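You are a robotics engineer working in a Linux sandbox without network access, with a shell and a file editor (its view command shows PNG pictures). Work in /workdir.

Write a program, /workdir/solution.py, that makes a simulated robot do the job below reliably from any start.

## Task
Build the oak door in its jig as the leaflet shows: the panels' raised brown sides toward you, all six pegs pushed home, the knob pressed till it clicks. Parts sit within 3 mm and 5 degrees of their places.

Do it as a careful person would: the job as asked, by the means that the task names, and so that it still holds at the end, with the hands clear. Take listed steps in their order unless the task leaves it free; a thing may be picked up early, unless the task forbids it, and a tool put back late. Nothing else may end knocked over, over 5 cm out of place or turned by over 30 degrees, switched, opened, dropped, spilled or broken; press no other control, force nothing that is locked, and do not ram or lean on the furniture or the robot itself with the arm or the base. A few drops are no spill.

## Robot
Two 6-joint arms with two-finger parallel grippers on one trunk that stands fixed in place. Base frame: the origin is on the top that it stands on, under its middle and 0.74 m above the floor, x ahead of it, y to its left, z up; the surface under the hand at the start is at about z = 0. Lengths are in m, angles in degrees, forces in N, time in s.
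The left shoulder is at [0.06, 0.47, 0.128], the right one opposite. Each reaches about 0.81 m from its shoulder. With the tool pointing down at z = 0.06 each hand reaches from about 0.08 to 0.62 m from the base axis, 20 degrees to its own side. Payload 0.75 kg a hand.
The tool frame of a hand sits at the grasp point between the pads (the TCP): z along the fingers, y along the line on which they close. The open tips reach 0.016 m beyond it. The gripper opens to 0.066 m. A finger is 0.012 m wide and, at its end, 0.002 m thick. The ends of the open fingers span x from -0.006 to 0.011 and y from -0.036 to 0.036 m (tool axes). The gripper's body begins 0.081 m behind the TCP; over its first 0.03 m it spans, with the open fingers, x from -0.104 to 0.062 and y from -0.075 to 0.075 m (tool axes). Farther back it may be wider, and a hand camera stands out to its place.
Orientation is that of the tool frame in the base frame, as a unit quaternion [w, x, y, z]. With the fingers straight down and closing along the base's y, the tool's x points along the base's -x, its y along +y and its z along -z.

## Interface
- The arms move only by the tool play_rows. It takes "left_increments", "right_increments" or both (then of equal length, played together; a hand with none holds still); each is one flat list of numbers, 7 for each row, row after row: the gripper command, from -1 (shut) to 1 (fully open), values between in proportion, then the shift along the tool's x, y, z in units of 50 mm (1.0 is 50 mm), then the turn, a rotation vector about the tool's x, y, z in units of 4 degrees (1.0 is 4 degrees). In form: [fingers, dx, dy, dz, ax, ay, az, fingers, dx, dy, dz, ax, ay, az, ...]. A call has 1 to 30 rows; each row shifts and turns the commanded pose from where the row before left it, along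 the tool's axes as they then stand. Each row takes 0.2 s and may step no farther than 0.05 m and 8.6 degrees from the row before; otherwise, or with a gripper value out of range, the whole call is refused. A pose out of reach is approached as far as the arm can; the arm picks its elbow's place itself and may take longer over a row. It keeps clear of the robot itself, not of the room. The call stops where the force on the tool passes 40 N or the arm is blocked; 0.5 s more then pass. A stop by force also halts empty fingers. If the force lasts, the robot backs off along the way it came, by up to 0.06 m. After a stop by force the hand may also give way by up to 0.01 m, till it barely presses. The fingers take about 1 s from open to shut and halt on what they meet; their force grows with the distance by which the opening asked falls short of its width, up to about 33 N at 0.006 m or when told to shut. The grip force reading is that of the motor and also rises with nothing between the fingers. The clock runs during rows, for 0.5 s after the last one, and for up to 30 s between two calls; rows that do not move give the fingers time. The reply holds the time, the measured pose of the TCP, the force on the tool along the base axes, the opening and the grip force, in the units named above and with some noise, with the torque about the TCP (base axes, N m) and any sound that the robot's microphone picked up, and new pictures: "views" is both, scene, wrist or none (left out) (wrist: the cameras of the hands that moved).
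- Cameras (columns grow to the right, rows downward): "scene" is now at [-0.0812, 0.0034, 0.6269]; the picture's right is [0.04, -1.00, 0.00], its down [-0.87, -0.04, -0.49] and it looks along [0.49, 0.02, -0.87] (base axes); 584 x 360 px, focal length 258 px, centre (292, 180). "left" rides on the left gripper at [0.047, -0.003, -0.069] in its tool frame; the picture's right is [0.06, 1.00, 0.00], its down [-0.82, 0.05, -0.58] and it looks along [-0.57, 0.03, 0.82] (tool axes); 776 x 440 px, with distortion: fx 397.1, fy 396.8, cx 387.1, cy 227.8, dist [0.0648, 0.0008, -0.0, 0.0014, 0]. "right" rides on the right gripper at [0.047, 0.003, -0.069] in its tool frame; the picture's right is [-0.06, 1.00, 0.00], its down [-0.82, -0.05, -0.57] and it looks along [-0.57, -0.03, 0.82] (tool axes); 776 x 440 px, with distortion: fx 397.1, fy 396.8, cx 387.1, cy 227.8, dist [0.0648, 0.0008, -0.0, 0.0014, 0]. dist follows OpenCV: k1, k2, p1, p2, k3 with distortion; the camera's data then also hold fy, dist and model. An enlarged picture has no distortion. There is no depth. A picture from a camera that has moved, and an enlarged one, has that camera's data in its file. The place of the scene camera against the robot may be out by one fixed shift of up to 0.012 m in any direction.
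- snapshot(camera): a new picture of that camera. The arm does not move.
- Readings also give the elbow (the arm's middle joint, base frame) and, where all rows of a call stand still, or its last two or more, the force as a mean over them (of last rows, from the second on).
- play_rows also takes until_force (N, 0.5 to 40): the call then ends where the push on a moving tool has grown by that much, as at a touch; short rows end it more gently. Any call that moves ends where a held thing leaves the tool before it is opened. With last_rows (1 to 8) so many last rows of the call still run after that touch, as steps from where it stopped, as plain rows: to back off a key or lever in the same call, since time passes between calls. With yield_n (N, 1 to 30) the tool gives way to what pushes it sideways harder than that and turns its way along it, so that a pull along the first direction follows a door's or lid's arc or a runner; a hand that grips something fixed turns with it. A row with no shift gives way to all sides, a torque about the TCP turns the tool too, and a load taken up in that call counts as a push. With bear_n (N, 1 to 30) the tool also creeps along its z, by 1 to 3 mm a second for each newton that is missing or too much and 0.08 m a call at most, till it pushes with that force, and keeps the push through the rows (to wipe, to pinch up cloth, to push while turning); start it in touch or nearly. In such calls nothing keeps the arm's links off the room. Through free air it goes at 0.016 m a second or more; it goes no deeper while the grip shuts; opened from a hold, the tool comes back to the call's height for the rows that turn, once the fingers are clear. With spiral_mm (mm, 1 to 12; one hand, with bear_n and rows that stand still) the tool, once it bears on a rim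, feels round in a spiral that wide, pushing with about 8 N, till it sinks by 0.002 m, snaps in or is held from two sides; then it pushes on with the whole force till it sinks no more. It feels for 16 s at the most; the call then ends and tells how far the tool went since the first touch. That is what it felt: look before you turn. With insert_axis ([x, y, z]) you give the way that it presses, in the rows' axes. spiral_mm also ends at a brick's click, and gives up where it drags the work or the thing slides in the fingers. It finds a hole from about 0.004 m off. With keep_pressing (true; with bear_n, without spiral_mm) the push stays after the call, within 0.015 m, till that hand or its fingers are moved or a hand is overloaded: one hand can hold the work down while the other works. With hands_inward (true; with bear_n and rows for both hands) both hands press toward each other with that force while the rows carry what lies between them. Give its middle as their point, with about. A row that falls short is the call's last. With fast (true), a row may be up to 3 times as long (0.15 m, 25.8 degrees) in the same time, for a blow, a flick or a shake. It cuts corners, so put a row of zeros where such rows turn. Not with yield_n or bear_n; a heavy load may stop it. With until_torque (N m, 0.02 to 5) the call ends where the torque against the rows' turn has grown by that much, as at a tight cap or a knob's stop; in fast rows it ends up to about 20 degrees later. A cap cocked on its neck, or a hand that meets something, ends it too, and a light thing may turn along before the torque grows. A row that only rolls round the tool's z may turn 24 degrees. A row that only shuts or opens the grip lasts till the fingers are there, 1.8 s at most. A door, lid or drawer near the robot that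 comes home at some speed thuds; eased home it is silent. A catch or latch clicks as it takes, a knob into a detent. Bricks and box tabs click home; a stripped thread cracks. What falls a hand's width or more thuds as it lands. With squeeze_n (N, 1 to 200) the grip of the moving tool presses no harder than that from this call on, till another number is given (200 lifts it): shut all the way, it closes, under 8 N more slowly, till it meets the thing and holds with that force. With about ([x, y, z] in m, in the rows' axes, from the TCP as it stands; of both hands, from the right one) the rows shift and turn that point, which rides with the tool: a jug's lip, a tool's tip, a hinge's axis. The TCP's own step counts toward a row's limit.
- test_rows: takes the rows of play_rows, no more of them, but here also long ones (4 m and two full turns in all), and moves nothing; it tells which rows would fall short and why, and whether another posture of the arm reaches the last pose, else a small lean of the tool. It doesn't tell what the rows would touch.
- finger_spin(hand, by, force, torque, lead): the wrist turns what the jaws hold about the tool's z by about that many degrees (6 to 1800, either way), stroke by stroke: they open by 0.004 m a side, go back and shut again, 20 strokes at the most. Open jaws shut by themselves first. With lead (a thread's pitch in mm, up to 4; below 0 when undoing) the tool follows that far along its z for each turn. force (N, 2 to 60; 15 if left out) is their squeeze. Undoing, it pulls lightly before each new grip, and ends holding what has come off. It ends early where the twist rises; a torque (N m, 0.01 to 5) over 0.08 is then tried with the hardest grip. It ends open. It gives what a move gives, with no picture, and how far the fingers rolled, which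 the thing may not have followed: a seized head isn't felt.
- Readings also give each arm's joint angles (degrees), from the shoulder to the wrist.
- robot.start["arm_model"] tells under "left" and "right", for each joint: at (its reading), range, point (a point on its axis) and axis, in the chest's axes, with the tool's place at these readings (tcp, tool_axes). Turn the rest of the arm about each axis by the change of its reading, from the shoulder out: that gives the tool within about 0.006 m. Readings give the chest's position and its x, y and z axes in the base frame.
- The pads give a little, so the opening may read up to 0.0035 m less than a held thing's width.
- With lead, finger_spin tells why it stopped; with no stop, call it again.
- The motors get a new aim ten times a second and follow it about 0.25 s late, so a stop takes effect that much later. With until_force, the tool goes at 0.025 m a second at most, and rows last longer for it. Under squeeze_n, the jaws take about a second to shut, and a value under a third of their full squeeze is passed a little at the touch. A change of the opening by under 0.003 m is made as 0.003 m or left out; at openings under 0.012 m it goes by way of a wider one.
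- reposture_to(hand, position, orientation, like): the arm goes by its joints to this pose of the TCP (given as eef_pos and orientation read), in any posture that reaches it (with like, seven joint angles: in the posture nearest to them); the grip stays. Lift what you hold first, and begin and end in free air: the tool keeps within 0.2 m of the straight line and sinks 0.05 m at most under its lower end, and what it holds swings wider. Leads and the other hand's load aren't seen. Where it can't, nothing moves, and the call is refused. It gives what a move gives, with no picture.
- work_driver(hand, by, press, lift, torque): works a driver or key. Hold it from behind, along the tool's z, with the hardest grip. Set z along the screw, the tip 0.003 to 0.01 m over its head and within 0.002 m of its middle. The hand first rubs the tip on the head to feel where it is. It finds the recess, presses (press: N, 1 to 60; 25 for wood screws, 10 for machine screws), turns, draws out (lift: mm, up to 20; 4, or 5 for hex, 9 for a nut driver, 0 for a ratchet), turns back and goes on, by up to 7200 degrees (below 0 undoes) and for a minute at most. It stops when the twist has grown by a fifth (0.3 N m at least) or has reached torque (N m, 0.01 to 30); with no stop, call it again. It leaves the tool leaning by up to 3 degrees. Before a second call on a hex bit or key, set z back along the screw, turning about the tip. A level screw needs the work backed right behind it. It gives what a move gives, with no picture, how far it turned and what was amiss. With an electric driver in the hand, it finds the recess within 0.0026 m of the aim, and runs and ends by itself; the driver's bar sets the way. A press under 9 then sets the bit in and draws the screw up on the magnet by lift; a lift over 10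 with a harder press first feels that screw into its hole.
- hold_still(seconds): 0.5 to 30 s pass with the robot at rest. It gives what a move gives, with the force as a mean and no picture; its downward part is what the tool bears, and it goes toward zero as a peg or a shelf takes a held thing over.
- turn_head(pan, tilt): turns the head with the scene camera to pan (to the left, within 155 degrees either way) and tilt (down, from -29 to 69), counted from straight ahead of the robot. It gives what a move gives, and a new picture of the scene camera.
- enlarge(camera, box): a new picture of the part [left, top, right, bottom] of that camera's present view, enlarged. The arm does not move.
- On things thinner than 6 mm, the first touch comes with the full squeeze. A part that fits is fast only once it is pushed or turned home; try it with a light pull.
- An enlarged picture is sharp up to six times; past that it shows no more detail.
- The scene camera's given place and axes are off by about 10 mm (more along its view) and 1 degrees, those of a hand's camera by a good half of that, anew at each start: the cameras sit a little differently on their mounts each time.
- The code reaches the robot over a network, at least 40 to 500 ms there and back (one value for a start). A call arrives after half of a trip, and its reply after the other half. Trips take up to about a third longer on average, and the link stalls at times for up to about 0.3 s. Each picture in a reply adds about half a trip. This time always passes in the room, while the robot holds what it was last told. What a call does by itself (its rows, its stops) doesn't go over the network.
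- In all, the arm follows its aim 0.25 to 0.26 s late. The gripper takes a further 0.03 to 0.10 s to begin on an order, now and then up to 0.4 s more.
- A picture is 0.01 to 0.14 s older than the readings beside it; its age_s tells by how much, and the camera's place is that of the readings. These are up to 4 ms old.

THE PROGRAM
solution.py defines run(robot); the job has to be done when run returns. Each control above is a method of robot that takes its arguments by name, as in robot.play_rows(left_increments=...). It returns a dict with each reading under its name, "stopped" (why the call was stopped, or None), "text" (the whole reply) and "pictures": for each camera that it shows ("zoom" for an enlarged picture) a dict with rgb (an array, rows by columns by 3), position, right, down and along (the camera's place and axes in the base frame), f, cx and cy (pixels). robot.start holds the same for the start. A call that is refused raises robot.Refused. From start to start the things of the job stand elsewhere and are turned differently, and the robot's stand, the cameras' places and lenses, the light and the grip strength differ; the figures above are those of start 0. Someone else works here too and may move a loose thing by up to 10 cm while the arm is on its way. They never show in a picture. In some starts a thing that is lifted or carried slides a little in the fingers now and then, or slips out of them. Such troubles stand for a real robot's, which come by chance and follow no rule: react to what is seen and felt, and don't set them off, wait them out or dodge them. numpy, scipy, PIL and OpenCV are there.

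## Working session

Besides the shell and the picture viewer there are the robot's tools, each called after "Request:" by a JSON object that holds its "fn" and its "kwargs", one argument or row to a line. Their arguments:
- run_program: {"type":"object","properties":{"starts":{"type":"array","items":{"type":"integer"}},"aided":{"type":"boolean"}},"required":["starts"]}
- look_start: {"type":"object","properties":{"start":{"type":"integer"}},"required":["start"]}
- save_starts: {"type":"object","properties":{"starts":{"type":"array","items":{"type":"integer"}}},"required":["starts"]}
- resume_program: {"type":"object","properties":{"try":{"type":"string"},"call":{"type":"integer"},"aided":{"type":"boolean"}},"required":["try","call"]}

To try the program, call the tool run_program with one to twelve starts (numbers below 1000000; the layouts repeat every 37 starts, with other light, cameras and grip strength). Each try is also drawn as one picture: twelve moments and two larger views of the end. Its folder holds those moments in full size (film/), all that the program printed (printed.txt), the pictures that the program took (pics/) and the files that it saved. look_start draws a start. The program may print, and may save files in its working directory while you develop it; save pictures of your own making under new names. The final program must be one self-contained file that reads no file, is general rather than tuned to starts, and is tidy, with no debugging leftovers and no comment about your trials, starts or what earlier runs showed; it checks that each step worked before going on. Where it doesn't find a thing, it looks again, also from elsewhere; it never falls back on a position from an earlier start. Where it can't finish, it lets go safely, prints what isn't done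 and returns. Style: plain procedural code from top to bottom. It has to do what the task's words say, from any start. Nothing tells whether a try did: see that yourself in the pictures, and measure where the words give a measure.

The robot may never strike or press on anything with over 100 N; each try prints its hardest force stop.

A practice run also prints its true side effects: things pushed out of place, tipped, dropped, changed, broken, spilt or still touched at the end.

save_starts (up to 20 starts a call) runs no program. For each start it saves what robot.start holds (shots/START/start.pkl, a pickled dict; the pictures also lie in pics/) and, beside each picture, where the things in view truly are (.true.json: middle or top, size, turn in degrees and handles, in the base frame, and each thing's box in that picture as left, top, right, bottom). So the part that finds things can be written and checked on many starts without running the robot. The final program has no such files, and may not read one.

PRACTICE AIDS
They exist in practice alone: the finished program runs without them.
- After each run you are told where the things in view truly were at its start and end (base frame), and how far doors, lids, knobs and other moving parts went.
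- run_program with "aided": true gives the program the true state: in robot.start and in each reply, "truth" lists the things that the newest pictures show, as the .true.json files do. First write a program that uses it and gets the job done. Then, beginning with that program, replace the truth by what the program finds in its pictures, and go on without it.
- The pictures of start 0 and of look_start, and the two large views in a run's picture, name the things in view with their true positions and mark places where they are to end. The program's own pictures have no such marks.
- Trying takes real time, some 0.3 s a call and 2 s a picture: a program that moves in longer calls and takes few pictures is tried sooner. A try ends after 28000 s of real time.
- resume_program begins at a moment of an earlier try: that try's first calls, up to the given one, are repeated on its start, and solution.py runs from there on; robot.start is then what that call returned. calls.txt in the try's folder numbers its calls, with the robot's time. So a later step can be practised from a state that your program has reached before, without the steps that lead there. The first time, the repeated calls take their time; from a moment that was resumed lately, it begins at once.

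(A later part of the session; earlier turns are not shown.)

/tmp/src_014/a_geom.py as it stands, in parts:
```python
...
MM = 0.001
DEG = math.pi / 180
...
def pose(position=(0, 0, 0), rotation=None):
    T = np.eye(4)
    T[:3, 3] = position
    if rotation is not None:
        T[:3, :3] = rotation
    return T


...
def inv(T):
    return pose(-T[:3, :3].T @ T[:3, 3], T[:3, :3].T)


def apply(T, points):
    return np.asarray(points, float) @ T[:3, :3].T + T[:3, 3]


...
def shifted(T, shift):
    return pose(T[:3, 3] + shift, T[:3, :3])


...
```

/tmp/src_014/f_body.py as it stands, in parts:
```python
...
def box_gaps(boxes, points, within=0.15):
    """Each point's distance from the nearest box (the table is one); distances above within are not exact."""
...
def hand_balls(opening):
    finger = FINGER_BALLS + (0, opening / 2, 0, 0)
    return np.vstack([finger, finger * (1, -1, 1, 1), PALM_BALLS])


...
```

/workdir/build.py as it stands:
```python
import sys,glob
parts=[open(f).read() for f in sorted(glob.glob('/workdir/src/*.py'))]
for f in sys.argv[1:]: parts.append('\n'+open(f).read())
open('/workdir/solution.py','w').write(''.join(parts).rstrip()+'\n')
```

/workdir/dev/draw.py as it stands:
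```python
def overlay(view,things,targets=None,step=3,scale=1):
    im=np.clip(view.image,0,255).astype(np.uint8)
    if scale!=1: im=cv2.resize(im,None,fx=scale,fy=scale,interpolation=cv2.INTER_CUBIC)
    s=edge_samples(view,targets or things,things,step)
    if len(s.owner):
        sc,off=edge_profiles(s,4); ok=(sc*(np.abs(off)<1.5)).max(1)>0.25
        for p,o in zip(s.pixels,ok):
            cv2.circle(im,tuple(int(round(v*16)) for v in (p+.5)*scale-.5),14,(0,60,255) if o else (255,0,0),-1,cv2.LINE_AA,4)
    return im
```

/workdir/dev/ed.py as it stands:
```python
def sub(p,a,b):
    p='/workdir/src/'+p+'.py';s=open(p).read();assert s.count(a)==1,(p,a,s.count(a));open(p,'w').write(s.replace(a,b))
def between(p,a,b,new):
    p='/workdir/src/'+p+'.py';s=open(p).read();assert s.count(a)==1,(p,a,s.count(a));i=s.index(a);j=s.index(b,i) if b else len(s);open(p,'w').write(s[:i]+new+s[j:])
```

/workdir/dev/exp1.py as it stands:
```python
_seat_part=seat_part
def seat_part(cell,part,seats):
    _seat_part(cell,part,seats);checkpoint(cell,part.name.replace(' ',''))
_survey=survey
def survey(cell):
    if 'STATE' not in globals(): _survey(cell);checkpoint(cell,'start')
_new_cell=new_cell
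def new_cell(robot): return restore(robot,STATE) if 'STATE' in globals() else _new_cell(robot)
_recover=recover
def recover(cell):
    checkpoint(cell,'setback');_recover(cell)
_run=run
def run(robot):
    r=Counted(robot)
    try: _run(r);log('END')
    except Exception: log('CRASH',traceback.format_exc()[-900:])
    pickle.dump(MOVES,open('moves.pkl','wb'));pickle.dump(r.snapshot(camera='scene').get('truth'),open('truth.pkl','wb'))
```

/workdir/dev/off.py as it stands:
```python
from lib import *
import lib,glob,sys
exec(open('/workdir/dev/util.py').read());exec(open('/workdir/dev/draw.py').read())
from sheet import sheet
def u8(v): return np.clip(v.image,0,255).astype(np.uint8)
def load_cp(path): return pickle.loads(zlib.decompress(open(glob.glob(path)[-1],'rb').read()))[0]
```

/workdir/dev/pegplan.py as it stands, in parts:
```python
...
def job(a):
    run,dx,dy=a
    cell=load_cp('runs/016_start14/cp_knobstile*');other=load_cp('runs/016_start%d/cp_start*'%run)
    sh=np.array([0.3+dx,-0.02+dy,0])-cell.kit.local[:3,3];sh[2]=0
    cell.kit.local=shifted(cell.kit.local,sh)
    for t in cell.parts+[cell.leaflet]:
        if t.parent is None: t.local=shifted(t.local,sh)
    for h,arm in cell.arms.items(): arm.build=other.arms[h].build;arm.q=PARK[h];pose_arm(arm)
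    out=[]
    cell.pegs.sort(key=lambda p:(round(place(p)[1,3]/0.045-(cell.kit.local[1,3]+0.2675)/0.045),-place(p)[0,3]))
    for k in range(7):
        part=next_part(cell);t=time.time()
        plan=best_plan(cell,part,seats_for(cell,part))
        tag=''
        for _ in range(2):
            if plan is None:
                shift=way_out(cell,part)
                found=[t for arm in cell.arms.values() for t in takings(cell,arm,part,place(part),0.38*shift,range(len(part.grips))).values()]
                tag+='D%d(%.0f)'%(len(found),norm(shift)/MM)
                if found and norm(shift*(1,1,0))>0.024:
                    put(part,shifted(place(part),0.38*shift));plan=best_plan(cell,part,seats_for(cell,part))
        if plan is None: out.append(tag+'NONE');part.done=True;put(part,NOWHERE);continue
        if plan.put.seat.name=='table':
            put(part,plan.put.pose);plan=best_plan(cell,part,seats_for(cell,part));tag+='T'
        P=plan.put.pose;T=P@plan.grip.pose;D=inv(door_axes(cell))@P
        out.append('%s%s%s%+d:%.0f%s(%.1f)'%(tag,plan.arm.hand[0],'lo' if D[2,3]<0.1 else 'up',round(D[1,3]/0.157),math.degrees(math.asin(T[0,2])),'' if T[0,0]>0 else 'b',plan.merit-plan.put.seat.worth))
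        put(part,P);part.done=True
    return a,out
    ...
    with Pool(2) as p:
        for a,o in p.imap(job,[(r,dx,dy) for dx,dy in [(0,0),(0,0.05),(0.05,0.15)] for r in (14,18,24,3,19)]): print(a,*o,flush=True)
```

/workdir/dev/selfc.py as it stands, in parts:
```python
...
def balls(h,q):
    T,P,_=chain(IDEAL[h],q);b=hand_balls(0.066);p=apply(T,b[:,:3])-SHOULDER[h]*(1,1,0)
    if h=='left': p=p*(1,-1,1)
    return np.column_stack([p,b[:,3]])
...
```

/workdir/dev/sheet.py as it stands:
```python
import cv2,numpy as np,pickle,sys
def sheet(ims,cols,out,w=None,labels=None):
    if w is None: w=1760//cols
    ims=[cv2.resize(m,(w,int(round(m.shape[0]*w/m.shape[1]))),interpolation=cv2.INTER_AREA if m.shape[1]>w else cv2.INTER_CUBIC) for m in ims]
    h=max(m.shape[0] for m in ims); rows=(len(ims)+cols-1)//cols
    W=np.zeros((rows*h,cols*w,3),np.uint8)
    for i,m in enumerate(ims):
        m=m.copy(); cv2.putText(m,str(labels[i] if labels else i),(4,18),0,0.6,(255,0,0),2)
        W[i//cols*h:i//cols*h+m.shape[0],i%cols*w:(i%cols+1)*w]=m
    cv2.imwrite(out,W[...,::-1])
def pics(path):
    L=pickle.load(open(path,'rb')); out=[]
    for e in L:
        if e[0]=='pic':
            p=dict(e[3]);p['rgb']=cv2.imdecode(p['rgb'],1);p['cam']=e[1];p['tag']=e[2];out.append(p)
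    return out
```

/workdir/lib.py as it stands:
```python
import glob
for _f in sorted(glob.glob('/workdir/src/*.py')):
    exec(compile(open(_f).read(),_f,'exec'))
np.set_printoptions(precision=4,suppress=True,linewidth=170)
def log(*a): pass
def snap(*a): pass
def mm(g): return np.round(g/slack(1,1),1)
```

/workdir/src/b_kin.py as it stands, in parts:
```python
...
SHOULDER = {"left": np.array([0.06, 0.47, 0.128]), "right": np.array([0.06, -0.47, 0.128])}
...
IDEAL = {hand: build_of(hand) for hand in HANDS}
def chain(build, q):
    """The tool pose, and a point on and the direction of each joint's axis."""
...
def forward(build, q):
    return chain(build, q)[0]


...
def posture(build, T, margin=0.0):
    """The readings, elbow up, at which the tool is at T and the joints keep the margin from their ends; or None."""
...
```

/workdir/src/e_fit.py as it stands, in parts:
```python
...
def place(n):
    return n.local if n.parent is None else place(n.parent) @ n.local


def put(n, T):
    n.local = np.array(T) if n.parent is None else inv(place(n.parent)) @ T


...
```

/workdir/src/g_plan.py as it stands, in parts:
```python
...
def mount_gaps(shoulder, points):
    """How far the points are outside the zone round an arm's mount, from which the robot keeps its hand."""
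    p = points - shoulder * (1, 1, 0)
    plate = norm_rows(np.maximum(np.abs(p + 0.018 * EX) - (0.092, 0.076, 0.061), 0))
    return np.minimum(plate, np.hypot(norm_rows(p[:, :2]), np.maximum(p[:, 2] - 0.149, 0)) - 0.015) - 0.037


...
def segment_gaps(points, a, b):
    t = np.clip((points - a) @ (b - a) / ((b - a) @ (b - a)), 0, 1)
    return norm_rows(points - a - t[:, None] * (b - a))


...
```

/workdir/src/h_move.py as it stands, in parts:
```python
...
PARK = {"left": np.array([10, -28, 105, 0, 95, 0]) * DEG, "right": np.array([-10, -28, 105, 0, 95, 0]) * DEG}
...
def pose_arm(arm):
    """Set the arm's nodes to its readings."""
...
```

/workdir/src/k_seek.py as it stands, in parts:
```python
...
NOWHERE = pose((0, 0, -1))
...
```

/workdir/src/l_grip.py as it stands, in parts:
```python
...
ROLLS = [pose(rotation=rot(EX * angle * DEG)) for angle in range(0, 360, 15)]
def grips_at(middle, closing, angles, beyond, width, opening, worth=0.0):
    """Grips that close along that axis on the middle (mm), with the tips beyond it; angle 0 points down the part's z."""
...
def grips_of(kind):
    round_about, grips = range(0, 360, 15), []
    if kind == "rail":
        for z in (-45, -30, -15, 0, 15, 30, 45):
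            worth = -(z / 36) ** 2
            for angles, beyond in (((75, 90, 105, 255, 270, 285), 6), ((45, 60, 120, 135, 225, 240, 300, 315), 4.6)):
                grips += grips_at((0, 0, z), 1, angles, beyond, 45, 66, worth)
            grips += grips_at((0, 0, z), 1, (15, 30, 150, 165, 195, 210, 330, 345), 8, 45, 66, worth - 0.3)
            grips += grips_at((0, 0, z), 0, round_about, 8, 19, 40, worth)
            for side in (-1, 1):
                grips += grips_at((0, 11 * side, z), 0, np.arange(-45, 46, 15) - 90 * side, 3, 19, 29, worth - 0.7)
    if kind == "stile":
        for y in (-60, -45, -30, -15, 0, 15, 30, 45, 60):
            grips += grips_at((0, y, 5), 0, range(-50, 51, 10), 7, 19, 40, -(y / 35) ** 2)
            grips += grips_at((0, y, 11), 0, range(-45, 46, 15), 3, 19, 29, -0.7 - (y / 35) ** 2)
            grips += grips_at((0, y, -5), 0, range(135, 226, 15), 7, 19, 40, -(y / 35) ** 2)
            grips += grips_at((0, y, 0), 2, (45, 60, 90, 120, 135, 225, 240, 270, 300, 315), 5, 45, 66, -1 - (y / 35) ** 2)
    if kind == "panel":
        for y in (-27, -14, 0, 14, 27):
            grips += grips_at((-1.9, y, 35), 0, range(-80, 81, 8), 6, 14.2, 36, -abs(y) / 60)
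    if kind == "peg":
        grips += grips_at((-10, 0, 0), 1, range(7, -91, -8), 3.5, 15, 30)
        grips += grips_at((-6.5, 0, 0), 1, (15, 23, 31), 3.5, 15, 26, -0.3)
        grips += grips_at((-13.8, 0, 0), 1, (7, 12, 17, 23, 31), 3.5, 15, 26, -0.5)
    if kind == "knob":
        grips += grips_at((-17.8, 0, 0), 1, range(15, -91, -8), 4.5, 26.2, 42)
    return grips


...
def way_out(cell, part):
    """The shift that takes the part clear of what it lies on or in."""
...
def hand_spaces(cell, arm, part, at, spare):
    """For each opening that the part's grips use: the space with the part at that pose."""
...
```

```bash
cd /workdir; cat dev/exp3.py; cat dev/selfc.py | head -50; cat dev/util.py
```

```text
def rows_of(aims):
    rows=[]
    for a,b in zip(aims,aims[1:]):
        step=inv(a)@b;rows+=[-0.2]+(step[:3,3]/0.05).tolist()+(rotvec(step)/(4*DEG)).tolist()
    return rows
def run(robot):
  try:
    robot=Counted(robot);cell=new_cell(robot);arm=cell.arms['left'];R=[]
    q0=np.array([0,-10,110,0,80,0])*DEG
    follow(cell,arm,[q0])
    q0=posture(IDEAL['left'],arm.aim,-1)
    for y in (0.38,0.42,0.465,0.51,0.55):
      for angle in (15,-1,-17,-41):
        for roll in (-45,-15,0,30):
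          for g in grips_at((-10,0,0),1,[angle],3.5,15,30):
            Ts=[pose((x,y,0.0297),rot(EX*roll*DEG))@g.pose for x in np.arange(0.27,0.27-0.0045*21,-0.0045)]
            q=posture(IDEAL['left'],Ts[0],0)
            if q is None: continue
            aims=[arm.aim]+[forward(IDEAL['left'],q0+(q-q0)*(i+1)/9) for i in range(8)]+Ts
            try: r=cell.robot.test_rows(left_increments=rows_of(aims))['text']
            except robot.Refused as e: r='REF '+str(e)
            R.append((y,angle,roll,np.array(Ts),r[:700]))
    pickle.dump(R,open('tests.pkl','wb'))
  except Exception: log(traceback.format_exc()[-900:])
from off import *
import re
from scipy.optimize import differential_evolution
R=pickle.load(open('runs/015_start24/tests.pkl','rb'))
ok,bad=[],[]
for h,way,r in R:
    m=re.search(r'fall short: row ([\d, ]+)',r['text']);ks=[int(k)-1 for k in m.group(1).split(',')] if m else []
    if ks: bad.append((h,way[ks[0]]));ok+=[(h,q) for q in way[max(0,ks[0]-3):ks[0]]]
    else: ok+=[(h,way[-1]),(h,way[-6])]
bad+=[('left',np.array(q)*DEG) for q in ([-93,3,147,42,80,75],[-58.5,14,142,51,80,104],[-94,4,146,34,87,84])]
def balls(h,q):
    T,P,_=chain(IDEAL[h],q);b=hand_balls(0.066);p=apply(T,b[:,:3])-SHOULDER[h]*(1,1,0)
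    if h=='left': p=p*(1,-1,1)
    return np.column_stack([p,b[:,3]])
O=np.array([balls(*s) for s in ok]);B=np.array([balls(*s) for s in bad]);nf=2*len(FINGER_BALLS)
groups={'fing':range(nf),'palm':range(nf,nf+12),'wrist':range(nf+12,nf+15),'motor':range(nf+15,nf+18),'cam':range(nf+18,nf+20)}
if __name__=='__main__':
  def d(X,idx,H): 
    X=X[:,list(idx)];r=np.hypot(X[...,0],X[...,1]);return (np.hypot(r,np.maximum(X[...,2]-H,0))-X[...,3]).min(1)/MM
  for g,idx in groups.items(): print(g,'ok lowest',np.round(np.sort(d(O,idx,0.12))[[0,1,2,4,8,16,32]]))
  D=np.column_stack([d(B,idx,0.12) for idx in groups.values()])
  for k in np.argsort(-D[:,1:].min(1))[:16]:
    i=nf+np.argmin(np.hypot(B[k,nf:,0],B[k,nf:,1])-B[k,nf:,3]);print(k,np.round(D[k]),np.round(bad[k][1]/DEG),np.round(B[k,i]/MM))
  print(np.round(np.sort(D[:,1:].min(1))))
import pickle,traceback,time,zlib,base64
def dump(name,**what):
    robot=what['cell'].robot;what['cell'].robot=None
    vs=[v for k,l in what.items() if k.endswith('views') for v in l];old=[v.image for v in vs]
    for v in vs: v.image=v.image if v.image.dtype==np.uint8 else cv2.imencode('.png',np.rint(v.image).astype(np.uint8))[1]
    pickle.dump(what,open(name+'.pkl','wb'))
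    for v,o in zip(vs[::-1],old[::-1]): v.image=o
    what['cell'].robot=robot
def undump(path):
    w=pickle.load(open(path,'rb'))
    for k,l in w.items():
        if k.endswith('views'):
            for v in l:
                if v.image.dtype==np.uint8: v.image=cv2.imdecode(v.image,1).astype(np.float32)
    return w
LOGF=[];DEV=Record(calls=0,t=0,snaps=0,truth={},last=None)
def log(*a):
    if not LOGF: LOGF.append(open('log.txt','a'))
    print('%d/%.0f'%(DEV.calls,DEV.t),*[' '.join('%g'%v for v in np.round(x,2).ravel()).join('[]') if isinstance(x,np.ndarray) else np.round(x,2) if isinstance(x,float) else x for x in a],file=LOGF[0],flush=True)
def mm(g): return np.round(g/slack(1,1),1)
class Counted:
    def __init__(s,r): s.r=r;s.start=r.start;s.Refused=r.Refused
    def __getattr__(s,n):
        def f(**k):
            DEV.calls+=1;o=getattr(s.r,n)(**k);DEV.t=o.get('time',DEV.t);DEV.last=o
            for l in o.get('text','').splitlines():
                if 'sound' in l.lower() or 'hear' in l.lower(): log('   HEARD',l[:100])
            if o.get('stopped'): log('   STOP',o['stopped'])
            return o
        return f
def snap(views,cell):
    """overlay picture for the developer"""
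    ims=[]
    for view in views:
        im=np.clip(view.image,0,255).astype(np.uint8)
        s=edge_samples(view,cell.parts+cell.fixtures,scene_of(cell),5)
        if len(s.owner):
            sc,off=edge_profiles(s,4);ok=(sc*(np.abs(off)<1.5)).max(1)>0.25
            for p,o in zip(s.pixels,ok): cv2.circle(im,tuple(int(round(v*16)) for v in p),14,(0,60,255) if o else (255,0,0),-1,cv2.LINE_AA,4)
        cv2.putText(im,str(DEV.calls),(5,25),0,0.9,(255,255,0),2)
        ims.append(cv2.resize(im,(776,440)))
    for k,im in enumerate(ims): cv2.imwrite('snap%04d.jpg'%(DEV.calls-len(ims)+1+k),im[...,::-1],[1,88])
MOVES=[]
_play=play
def play(cell,arm,commands):
    q0=arm.q;_play(cell,arm,commands);r=DEV.last
    MOVES.append((DEV.calls,arm.hand,q0,arm.q,np.array(commands),np.r_[r[arm.hand+'_ft_force'],r[arm.hand+'_moment']],arm.load.mass if arm.load else 0,dict(arm.lead)))
def checkpoint(cell,name):
    pickle.dump(MOVES,open('moves.pkl','wb'))
    r=cell.robot;cell.robot=None;open('cp_%s_%d.bin'%(name,DEV.calls),'wb').write(zlib.compress(pickle.dumps((cell,{k:dict(p,rgb=np.zeros(p['rgb'].shape,np.uint8)) for k,p in r.start['pictures'].items()}))));cell.robot=r
def restore(robot,blob):
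    cell,pics=pickle.loads(zlib.decompress(base64.b64decode(blob)));cell.robot=robot;robot.start=dict(robot.start,pictures=pics);return cell
_restore=restore
def restore(robot,blob):
    cell=_restore(robot,blob)
    for p in cell.parts:
        p.pokes=getattr(p,'pokes',0)
        if p.seat is not None and not hasattr(p.seat,'play'): p.seat.play=0.0
    return cell
def truth_of(name):
    return [t for t in (DEV.last.get('truth') or []) if name in str(t)]
LESSONS=[]
_learn=learn_leads
def learn_leads(arm,heading,short,stuck):
    LESSONS.append((DEV.calls,arm.hand,MOVES[-1][2],arm.q,heading,short,stuck,{k:v.copy() for k,v in arm.lead.items()},arm.load.mass if arm.load else 0));_learn(arm,heading,short,stuck)
```

```bash
cd /workdir; ls runs/*/tests.pkl; cat > /tmp/a.py <<'E'
from off import *
import re
R=pickle.load(open(sorted(glob.glob('runs/*/tests.pkl'))[-1],'rb'))
print(len(R));print(R[3][4][:500])
for y,angle,roll,Ts,r in R:
    if y>0.47 or roll not in(0,30): continue
    m=re.search(r'fall short: rows? ([\d, ]+)',r);ks=[int(k)-9 for k in m.group(1).split(',') if k.strip()] if m else []
    k=ks[0] if ks else None
    def mg(T):
        q=posture(IDEAL['left'],T,-1)
        if q is None: return 'None'
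        b=hand_balls(0.0264);m=mount_gaps(SHOULDER['left'],apply(T,b[:,:3]))-b[:,3]
        return '%.1f@%s q2=%.0f'%(m.min()/MM,np.round(b[m.argmin(),:3]/MM).astype(int),q[2]/DEG)
    print(y,angle,roll,'%+.0f'%np.sign(Ts[0][0,0]),k,'' if k is None or k<1 else 'x %.0f last ok %s first bad %s'%(270-4.5*k,mg(Ts[k-1]),mg(Ts[k])),'self' if 'itself' in r or 'own' in r else r[-60:].replace('\n',' ') if k is not None else mg(Ts[-1]))
E
./py 100 /tmp/a.py
```

```text
runs/015_start24/tests.pkl
runs/017_start24/tests.pkl
123
every row is in reach
0.38 15 0 -1 None  -7.0@[ 8 14 15] q2=149
0.38 15 0 +1 19 x 184 last ok -3.1@[-10 -24 -19] q2=148 first bad -7.6@[-10 -24 -19] q2=149 tool turned by [0.0, 15.0, 0.0] degrees about the base axes)
0.38 15 30 -1 None  -7.0@[ 8 14 15] q2=139
0.38 15 30 +1 None  -9.9@[ -8 -21 -11] q2=139
0.38 -1 0 -1 18 x 189 last ok -3.5@[ 11  26 -28] q2=155 first bad -7.9@[ 11  26 -28] q2=155 0 degrees; no clear posture reaches the last pose from here)
0.38 -1 0 +1 16 x 198 last ok -2.8@[-14 -29 -38] q2=154 first bad -6.8@[-14 -29 -38] q2=155 0 degrees; no clear posture reaches the last pose from here)
0.38 -1 30 -1 None  -13.1@[ 11  24 -19] q2=144
0.38 -1 30 +1 20 x 180 last ok -14.3@[-10 -24 -19] q2=145 first bad -18.4@[-10 -24 -19] q2=145 tool turned by [15.0, 0.0, 0.0] degrees about the base axes)
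0.38 -17 0 -1 13 x 212 last ok -12.0@[ 50   0 -72] q2=160 first bad -12.0@[ 50   0 -72] q2=160 0 degrees; no clear posture reaches the last pose from here)
0.38 -17 0 +1 11 x 220 last ok -1.7@[-18 -31 -52] q2=160 first bad -5.5@[-18 -31 -52] q2=160 0 degrees; no clear posture reaches the last pose from here)
0.38 -17 30 -1 19 x 184 last ok -15.0@[ 11  26 -28] q2=149 first bad -18.6@[ 11  26 -28] q2=150 ol turned by [20.0, 16.0, 16.0] degrees about the base axes)
0.38 -17 30 +1 17 x 194 last ok -14.9@[-14 -29 -38] q2=150 first bad -18.2@[-12 -26 -28] q2=150 0 degrees; no clear posture reaches the last pose from here)
0.38 -41 30 -1 11 x 220 last ok -20.2@[ 50   0 -72] q2=157 first bad -20.2@[ 50   0 -72] q2=157 0 degrees; no clear posture reaches the last pose from here)
0.38 -41 30 +1 0  0 degrees; no clear posture reaches the last pose from here)
0.42 15 0 -1 None  -7.0@[ 8 14 15] q2=152
0.42 15 0 +1 19 x 184 last ok -3.1@[-10  24 -19] q2=151 first bad -7.6@[-10  24 -19] q2=152 0 degrees; no clear posture reaches the last pose from here)
0.42 15 30 -1 20 x 180 last ok -2.5@[ 8 14 15] q2=144 first bad -7.0@[ 8 14 15] q2=144 ool turned by [29.0, 4.0, -6.0] degrees about the base axes)
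0.42 15 30 +1 20 x 180 last ok -6.5@[ -8 -21 -11] q2=145 first bad -11.0@[ -8 -21 -11] q2=145 ool turned by [29.0, 4.0, -6.0] degrees about the base axes)
0.42 -1 0 -1 17 x 194 last ok 0.9@[ 11  26 -28] q2=157 first bad -3.5@[ 11  26 -28] q2=158 0 degrees; no clear posture reaches the last pose from here)
0.42 -1 0 +1 16 x 198 last ok -15.2@[ -78   -8 -114] q2=157 first bad -18.6@[ -78   -8 -114] q2=158 0 degrees; no clear posture reaches the last pose from here)
0.42 -1 30 -1 19 x 184 last ok -6.4@[ 50   0 -72] q2=150 first bad -10.2@[ 11  24 -19] q2=150 0 degrees; no clear posture reaches the last pose from here)
0.42 -1 30 +1 17 x 194 last ok -4.2@[-14  29 -38] q2=150 first bad -7.9@[-12  26 -28] q2=150 0 degrees; no clear posture reaches the last pose from here)
0.42 -17 0 -1 12 x 216 last ok -14.0@[ 50   0 -72] q2=163 first bad -14.5@[ 50   0 -72] q2=163 0 degrees; no clear posture reaches the last pose from here)
0.42 -17 0 +1 3 x 256 last ok 1.4@[ -78   -8 -114] q2=159 first bad 1.4@[ -78   -8 -114] q2=159 0 degrees; no clear posture reaches the last pose from here)
0.42 -17 30 -1 16 x 198 last ok -22.6@[ 50   0 -72] q2=155 first bad -22.6@[ 50   0 -72] q2=156 0 degrees; no clear posture reaches the last pose from here)
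0.42 -17 30 +1 10 x 225 last ok -7.4@[ -78    8 -114] q2=154 first bad -7.4@[ -78    8 -114] q2=154 0 degrees; no clear posture reaches the last pose from here)
0.42 -41 30 -1 0  0 degrees; no clear posture reaches the last pose from here)
0.42 -41 30 +1 -1  0 degrees; no clear posture reaches the last pose from here)
0.465 15 0 -1 20 x 180 last ok -2.5@[ 8 14 15] q2=152 first bad -7.0@[ 8 14 15] q2=153 0 degrees; no clear posture reaches the last pose from here)
0.465 15 30 -1 20 x 180 last ok -2.5@[ 8 14 15] q2=149 first bad -7.0@[ 8 14 15] q2=150 0 degrees; no clear posture reaches the last pose from here)
0.465 15 30 +1 19 x 184 last ok -7.1@[-18  31 -52] q2=149 first bad -11.3@[-18  31 -52] q2=150 0 degrees; no clear posture reaches the last pose from here)
0.465 -1 0 -1 17 x 194 last ok 0.9@[ 11  26 -28] q2=158 first bad -3.5@[ 11  26 -28] q2=159 0 degrees; no clear posture reaches the last pose from here)
0.465 -1 30 -1 18 x 189 last ok -11.1@[ 14 -31 -52] q2=155 first bad -15.5@[ 14 -31 -52] q2=156 0 degrees; no clear posture reaches the last pose from here)
0.465 -1 30 +1 17 x 194 last ok -17.3@[-18  31 -52] q2=156 first bad -21.6@[-18  31 -52] q2=156 0 degrees; no clear posture reaches the last pose from here)
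0.465 -17 0 -1 12 x 216 last ok -14.0@[ 50   0 -72] q2=164 first bad -14.5@[ 50   0 -72] q2=165 0 degrees; no clear posture reaches the last pose from here)
0.465 -17 30 -1 7 x 238 last ok -10.7@[ 50   0 -72] q2=158 first bad -13.9@[ 50   0 -72] q2=158 0 degrees; no clear posture reaches the last pose from here)
0.465 -17 30 +1 3 x 256 last ok -15.7@[ -78    8 -114] q2=156 first bad -15.7@[ -78    8 -114] q2=157 0 degrees; no clear posture reaches the last pose from here)
```

```bash
cd /workdir; cat > dev/synth.py <<'E'
from off import *
lib.log=lambda *a:None
SHIFT={s:k for k,l in {(0.0,-0.1):[25,27,30],(0.0,0.0):[0,3,6,7,11,17,18,35],(0.0,0.05):[13,22],(0.05,-0.15):[5,14,23,31],(0.05,-0.05):[4,20,29,36],(0.05,0.0):[1,24],(0.05,0.05):[2,10,12,28,32],(0.05,0.1):[15],(0.05,0.15):[8,9,16,19,21,26,33,34]}.items() for s in l}
def setup(run,dx,dy,cp='runs/023_start14/cp_knobstile*'):
    cell=load_cp(cp);other=load_cp('runs/023_start%d/cp_start*'%run)
    K=shifted(other.kit.local,np.array([dx-SHIFT[run][0],dy-SHIFT[run][1],0]));M=K@inv(cell.kit.local)
    cell.kit.local=K
    for t in cell.parts+[cell.leaflet]:
        if t.parent is None: t.local=M@t.local
    for h,arm in cell.arms.items(): arm.build=other.arms[h].build;arm.q=PARK[h];pose_arm(arm)
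    cell.pegs.sort(key=lambda p:(round(((inv(K)@place(p))[1,3]-0.2675)/0.045),-place(p)[0,3]))
    return cell
E
python3 - <<'E'
s=open('/workdir/dev/pegplan.py').read()
a=s.index("    cell=load_cp");b=s.index("    for k in range(7)")
s=s[:a]+"    cell=setup(run,dx,dy);out=[]\n"+s[b:]
s=s.replace("from off import *","from synth import *").replace("for dx,dy in [(0,0),(0,0.05),(0.05,0.15)] for r in (14,18,24,3,19)","for dx,dy in [(0,0.05)] for r in (14,24,16,4,23,28,5,9,0)")
open('/workdir/dev/pegplan.py','w').write(s)
E
ls runs/023_start*/cp_start*; ./py 570 dev/pegplan.py
```

```text
runs/023_start0/cp_start_55.bin
runs/023_start14/cp_start_53.bin
runs/023_start16/cp_start_52.bin
runs/023_start23/cp_start_68.bin
runs/023_start24/cp_start_61.bin
runs/023_start28/cp_start_79.bin
runs/023_start4/cp_start_49.bin
runs/023_start5/cp_start_52.bin
runs/023_start9/cp_start_50.bin
(14, 0, 0.05) llo-1:34(2.3) lup-1:51(2.9) lup+0:17(3.0) llo+0:33(2.3) D3(27)lup+1:18b(2.0) D1(28)Tllo+1:41(2.7) lup-1:17b(1.8)
(24, 0, 0.05) llo-1:33(2.4) lup-1:49(2.9) lup+0:17(3.0) llo+0:41(2.5) D4(27)Tllo+1:41(2.7) D1(27)Tlup+1:17(2.8) lup-1:9b(1.8)
(16, 0, 0.05) llo-1:33(2.4) lup-1:49(2.9) lup+0:17(3.0) llo+0:33(2.5) lup+1:17(2.5) D0(27)D0(27)NONE lup-1:17b(1.7)
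(4, 0, 0.05) llo-1:34(2.4) lup-1:50(2.9) lup+0:17(3.0) llo+0:33(2.5) D3(27)Tllo+1:41(2.7) D0(28)D0(28)NONE lup-1:9b(1.8)
(23, 0, 0.05) llo-1:33(2.4) lup-1:49(2.9) lup+0:17(3.0) llo+0:33(1.7) D0(27)D0(27)NONE D1(28)Tllo+1:41(2.7) lup-1:17b(1.8)
(28, 0, 0.05) llo-1:33(2.4) lup-1:49(2.9) lup+0:17(3.0) llo+0:33(2.3) D3(27)Tllo+1:41(2.7) D1(28)Tlup+1:17(2.8) lup-1:17(1.8)
(5, 0, 0.05) llo-1:34(2.4) lup-1:50(2.9) lup+0:17(3.0) llo+0:41(2.5) lup+1:17(2.3) D2(28)Tllo+1:41(2.7) lup-1:17(1.7)
(9, 0, 0.05) llo-1:33(2.4) lup-1:49(2.9) lup+0:17(3.0) Tllo+0:41(2.7) D1(27)Tllo+1:41(2.7) D2(28)Tlup+1:17(2.8) lup-1:17b(1.9)
(0, 0, 0.05) llo-1:33(2.4) lup-1:49(2.9) lup+0:17(3.0) llo+0:33(2.5) D3(28)lup+1:17b(2.0) D0(28)D0(28)NONE lup-1:17(1.8)
```

```bash
cd /workdir; cat > dev/pegwhy3.py <<'E'
from synth import *
def terms(space,q):
    if q is None: return np.array([-99,-99,-99])
    T, points, _ = chain(space.build, q)
    ends = np.column_stack([apply(T, space.balls[:, :3]), space.balls[:, 3]])
    a=segment_gaps(ends[:, :3], points[1], points[2]) - 0.045-ends[:,3]
    m=mount_gaps(SHOULDER[space.hand], apply(forward(IDEAL[space.hand], q), space.balls[:, :3]))-ends[:,3]
    bx=box_gaps(space.boxes, ends[:, :3], 0.07) - ends[:, 3]
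    return np.array([a.min(),m.min(),bx.min()])/MM
for run,dx,dy,k in ((16,0,0.05,5),(4,0,0.05,5),(23,0,0.05,4),(0,0,0.05,5)):
    cell=setup(run,dx,dy)
    for p in cell.pegs[:k]: put(p,NOWHERE)
    part=cell.pegs[k];arm=cell.arms['left'];shift=way_out(cell,part)
    part.grips=[g for x in (-10,-12,-14,-16) for g in grips_at((x,0,0),1,range(-20,32,5),3.5,15,24)]
    print(run,dx,dy,k,place(part)[:3,3]/MM,shift/MM,np.round(arm.build.offset/DEG,1))
    spaces=hand_spaces(cell,arm,part,place(part),1.0);rows=[]
    for g in part.grips:
        for i,S in enumerate(ROLLS):
            T=place(part)@S@g.pose
            if T[2,2]>0.3: continue
            qs=[posture(arm.build,X,3*DEG) for X in (T,shifted(T,0.38*shift),shifted(T,shift))]
            if qs[0] is None: continue
            t=np.array([terms(spaces[g.opening],q) for q in qs])
            rows.append((min(t[0].min(),t[1].min()),t.min(),g.middle[0]/MM,round(math.degrees(math.asin(g.pose[0,2]))),g.pose[1,1],i*15,np.round(t[:,1:].ravel(),1),np.round(qs[0]/DEG)))
    for key in (0,1):
        for r in sorted(rows,key=lambda r:-r[key])[:3]: print('  ',key,*r[2:])
E
./py 300 dev/pegwhy3.py
```

```text
16 0 0.05 5 [216.3236 419.3456  29.5858] [-27.4976  -0.1502  -0.3296] [ 0.5  0.  -0.1 -3.7 -2.6 -6.5]
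   0 -16.0 0 0.9999999999979999 0 [11.3  3.4  6.6  5.5 -6.8  2.4] [-16. -25. 153.   4.  54.  -9.]
   0 -16.0 5 -0.9999999999979999 45 [  4.4   2.    2.7   3.8 -11.5  17. ] [-56.   1. 145.  34.  76. 114.]
   0 -16.0 0 -0.9999999999979999 30 [ 12.6   2.    3.    3.7 -12.1  17.3] [-45.  -9. 147.  27.  69. 128.]
   1 -16.0 -10 0.999999999998 0 [26.4  0.2 16.5  5.5 -0.1 14.5] [-13. -17. 147.   2.  61.  -5.]
   1 -16.0 -15 0.999999999998 0 [29.8 -1.2 19.5  5.4  2.6 13.2] [-12. -12. 144.   1.  65.  -3.]
   1 -16.0 -5 0.9999999999979999 15 [20.4 -1.2 14.6  3.9  0.3 12.7] [-30. -15. 147.  16.  63. -31.]
4 0 0.05 5 [203.4694 448.4377  29.5858] [-27.4898  -0.6721  -0.3296] [ 0.7 -0.1  0.1 -1.7  1.5  1.2]
   0 -16.0 0 0.9999999999979999 0 [  6.6   3.4   2.2   5.5  -3.8 -10.4] [-15. -28. 155.   2.  51. -16.]
   0 -16.0 -5 0.9999999999979999 0 [13.4  1.7  8.2  5.5 -0.4 -2.9] [-13. -24. 152.   1.  54. -14.]
   0 -14.0 0 0.9999999999979999 0 [ 7.6  1.5  3.   4.9 -2.  -8.4] [-15. -28. 155.   2.  51. -16.]
   1 -16.0 -10 0.999999999998 0 [20.1  0.2 14.2  5.5  3.   5. ] [-12. -19. 149.  -0.  58. -12.]
   1 -16.0 -10 0.999999999998 345 [16.8  0.  10.9  3.8  0.4  4.4] [  5. -19. 151. -14.  58.  15.]
   1 -16.0 -25 -0.9999999999979999 330 [29.4  0.2 18.9  2.9  1.7 -0.4] [  14.   -2.  143.  -19.   72. -148.]
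23 0 0.05 4 [218.9264 389.274   29.5663] [-27.498   -0.1086  -0.3161] [-0.4 -0.3  0.4  3.  -0.3  2.3]
   0 -16.0 0 0.9999999999979999 0 [11.3  3.4  7.4  5.5 -9.3 12.5] [-27. -24. 151.  -3.  52. -31.]
   0 -16.0 -5 -0.9999999999979999 15 [ 13.9   3.    3.7   4.4 -12.6  17.4] [-39. -14. 145.   7.  62. 131.]
   0 -16.0 5 0.9999999999979999 15 [  7.6   3.3   2.4   4.3 -14.1  17.7] [-45. -18. 149.  14.  57. -58.]
   1 -16.0 -20 -0.9999999999979999 0 [27.6  0.7 17.   5.6 -0.2  7.2] [-19.  -9. 142. -10.  66. 161.]
   1 -16.0 -25 -0.9999999999979999 0 [30.6 -1.  20.   5.5  2.8 13.4] [-18.  -5. 139. -11.  70. 163.]
   1 -16.0 -15 0.999999999998 0 [29.9 -1.1 19.3  5.4  2.  13.2] [-20. -12. 143.  -9.  62. -20.]
0 0 0.05 5 [217.4972 448.2868  29.5858] [-27.4977  -0.125   -0.3296] [ 0.3 -0.1  0.  -1.9 -0.   0.5]
   0 -16.0 0 0.9999999999979999 0 [ 7.4  3.4  3.2  5.5 -5.9  3.6] [-15. -27. 154.   2.  53. -16.]
   0 -16.0 -15 -0.999999999998 330 [ 18.7   1.9   8.4   3.3  -8.3 -10.4] [  18.   -9.  148.  -22.   68. -144.]
   0 -16.0 -5 0.9999999999979999 0 [14.4  1.7  9.4  5.5 -2.5 11.1] [-14. -23. 152.   1.  56. -13.]
   1 -16.0 -10 0.999999999998 0 [21.3  0.2 15.6  5.5  0.9 14.5] [-12. -19. 149.  -0.  59. -11.]
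   1 -14.0 -20 -0.9999999999979999 330 [26.8 -0.1 16.5  2.8 -0.4  4.3] [  15.   -5.  145.  -20.   71. -146.]
   1 -14.0 -5 0.9999999999979999 0 [15.5 -0.2 10.2  4.9 -0.5 13.1] [-13. -23. 151.   1.  56. -13.]
```

```bash
cd /workdir/dev; python3 - <<'E'
from ed import *
sub('l_grip','grips_at((-13.8, 0, 0), 1, (7, 12, 17, 23, 31), 3.5, 15, 26, -0.5)','grips_at((-16, 0, 0), 1, (-4, 0, 4, 8, 13), 3.5, 15, 26, -1.0)')
E
cd ..; python3 build.py dev/util.py dev/exp1.py;  sed -i 's/for dx,dy in \[(0,0.05)\] for r in/for dx,dy in [(0,0.05),(0,0)] for r in/' dev/pegplan.py; ./py 570 dev/pegplan.py
```

```text
(14, 0, 0.05) llo-1:34(2.3) lup-1:51(2.9) lup+0:17(3.0) llo+0:33(2.3) Tllo+1:41(2.7) Tlup+1:16(2.8) lup-1:17b(1.8)
(24, 0, 0.05) llo-1:33(2.4) lup-1:49(2.9) lup+0:17(3.0) llo+0:41(2.5) D11(27)Tllo+1:41(2.7) D5(27)Tlup+1:17(2.8) lup-1:9b(1.8)
(16, 0, 0.05) llo-1:33(2.4) lup-1:49(2.9) lup+0:17(3.0) llo+0:33(2.5) lup+1:17(2.5) D6(27)Tllo+1:41(2.7) lup-1:17b(1.7)
(4, 0, 0.05) llo-1:34(2.4) lup-1:50(2.9) lup+0:17(3.0) llo+0:33(2.5) D10(27)Tllo+1:41(2.7) D3(28)Tlup+1:17(2.8) lup-1:9b(1.8)
(23, 0, 0.05) llo-1:33(2.4) lup-1:49(2.9) lup+0:17(3.0) llo+0:33(1.7) D6(27)Tllo+1:41(2.7) Tlup+1:17(2.8) lup-1:17b(1.8)
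(28, 0, 0.05) llo-1:33(2.4) lup-1:49(2.9) lup+0:17(3.0) llo+0:33(2.3) D11(27)Tllo+1:41(2.7) D4(28)Tlup+1:17(2.8) lup-1:17(1.8)
(5, 0, 0.05) llo-1:34(2.4) lup-1:50(2.9) lup+0:17(3.0) llo+0:41(2.5) lup+1:17(2.3) Tllo+1:41(2.7) lup-1:17(1.7)
(9, 0, 0.05) llo-1:33(2.4) lup-1:49(2.9) lup+0:17(3.0) Tllo+0:41(2.7) D6(27)Tllo+1:41(2.7) Tlup+1:17(2.8) lup-1:17b(1.9)
(0, 0, 0.05) llo-1:33(2.4) lup-1:49(2.9) lup+0:17(3.0) llo+0:33(2.5) D11(28)lup+1:17b(2.0) D4(28)Tllo+1:41(2.7) lup-1:17(1.8)
(14, 0, 0) lup-1:35(2.5) llo-1:50(2.7) lup+0:17(3.0) llo+0:49(2.9) llo+1:41(2.4) Tlup+1:16(2.8) Tlup-1:43(3.2)
(24, 0, 0) lup-1:33(2.5) llo-1:49(2.6) lup+0:17(3.0) llo+0:49(2.9) llo+1:41(2.5) D13(27)lup+1:17b(2.0) Tlup-1:49(3.2)
(16, 0, 0) lup-1:33(2.5) llo-1:49(2.5) lup+0:17(3.0) llo+0:49(2.9) llo+1:41(2.5) lup+1:17(2.5) Tlup-1:41(3.2)
(4, 0, 0) lup-1:34(2.5) llo-1:50(2.6) lup+0:17(3.0) llo+0:49(2.9) llo+1:41(2.5) D11(28)lup+1:18b(2.0) Tlup-1:42(3.2)
(23, 0, 0) lup-1:33(2.5) llo-1:49(2.7) lup+0:17(3.0) llo+0:49(2.9) llo+1:33(2.2) D7(28)Tlup+1:17(2.8) Tlup-1:41(3.2)
(28, 0, 0) lup-1:33(2.5) llo-1:49(2.6) lup+0:17(3.0) llo+0:49(2.9) llo+1:41(2.4) D12(28)Tlup+1:17(2.8) Tlup-1:41(3.2)
(5, 0, 0) lup-1:34(2.5) llo-1:50(2.5) lup+0:17(3.0) llo+0:49(2.9) llo+1:33(2.6) lup+1:17(2.3) Tlup-1:50(3.2)
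(9, 0, 0) lup-1:33(2.5) llo-1:49(2.7) lup+0:17(3.0) llo+0:49(2.9) llo+1:33(2.2) Tlup+1:17(2.8) Tlup-1:49(3.2)
(0, 0, 0) lup-1:33(2.5) llo-1:49(2.6) lup+0:17(3.0) llo+0:49(2.9) llo+1:41(2.5) D13(28)lup+1:17b(2.0) Tlup-1:41(3.2)
```

```bash
cd /workdir; for s in 24 16 14 4 23 28; do echo == $s; grep -E "PLAN knob (left|right)|HEARD|lined up" runs/023_start$s/log.txt | awk '/PLAN knob/{f=1} f' | cut -c1-130; done
```

```text
== 24
663/1381 PLAN knob left table False 2.39 grip 1 [-17.8 0 0] tool z [0.13 -0.09 -0.99]
683/1450 PLAN knob left hole False 3.2 grip 1 [-17.8 0 0] tool z [0.84 -0.55 0]
703/1494  lined up [0.3 -0.2 0.5 -0.3 -0.5 0.4]
723/1522    HEARD heard: snap
== 16
773/1473 PLAN knob left hole False 2.93 grip 1 [-17.8 0 0] tool z [0.42 0 -0.91]
795/1522  lined up [-1 -0.2 -0.6 -0.5 -0.3 -0.2]
814/1547    HEARD heard: snap
== 14
784/1433 PLAN knob left table False 2.33 grip 1 [-17.8 0 0] tool z [0.03 -0.15 -0.99]
805/1491 PLAN knob right hole False 3.12 grip 1 [-17.8 0 0] tool z [0.02 0 -1]
823/1524  lined up [0.6 -0.6 -0.2 -0.1 0.1 -0.1]
844/1550    HEARD heard: snap
== 4
841/1513 PLAN knob left table False 2.39 grip 1 [-17.8 0 0] tool z [-0.08 -0.13 -0.99]
862/1574 PLAN knob left hole False 3.2 grip 1 [-17.8 0 0] tool z [0.77 -0.64 -0]
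881/1613  lined up [-0.7 0.1 0.2 0.1 0.5 -0.2]
934/1695    HEARD heard: snap
== 23
999/2335 PLAN knob left table False 2.38 grip 1 [-17.8 0 0] tool z [-0 0.02 -1]
1022/2394 PLAN knob right hole False 3.17 grip 1 [-17.8 0 0] tool z [0.29 0 -0.96]
1043/2437  lined up [0.8 0.3 0.9 -0.2 -0.1 -0.4]
1066/2472  lined up [-0.8 0.4 -0.6 0.3 0.1 0.2]
1090/2510  lined up [-1.1 0.2 -0.7 0.2 -0.2 0.1]
1111/2538    HEARD heard: snap
1267/2861  lined up [-0.6 0.1 -0 0.1 -0.2 -0.2]
== 28
748/1748 PLAN knob left table False 2.38 grip 1 [-17.8 0 0] tool z [0.14 -0.06 -0.99]
768/1811 PLAN knob left hole False 3.2 grip 1 [-17.8 0 0] tool z [0.84 -0.55 -0]
786/1852  lined up [-0.3 0.1 0.1 -0 -0.4 0.5]
806/1881    HEARD heard: snap
```

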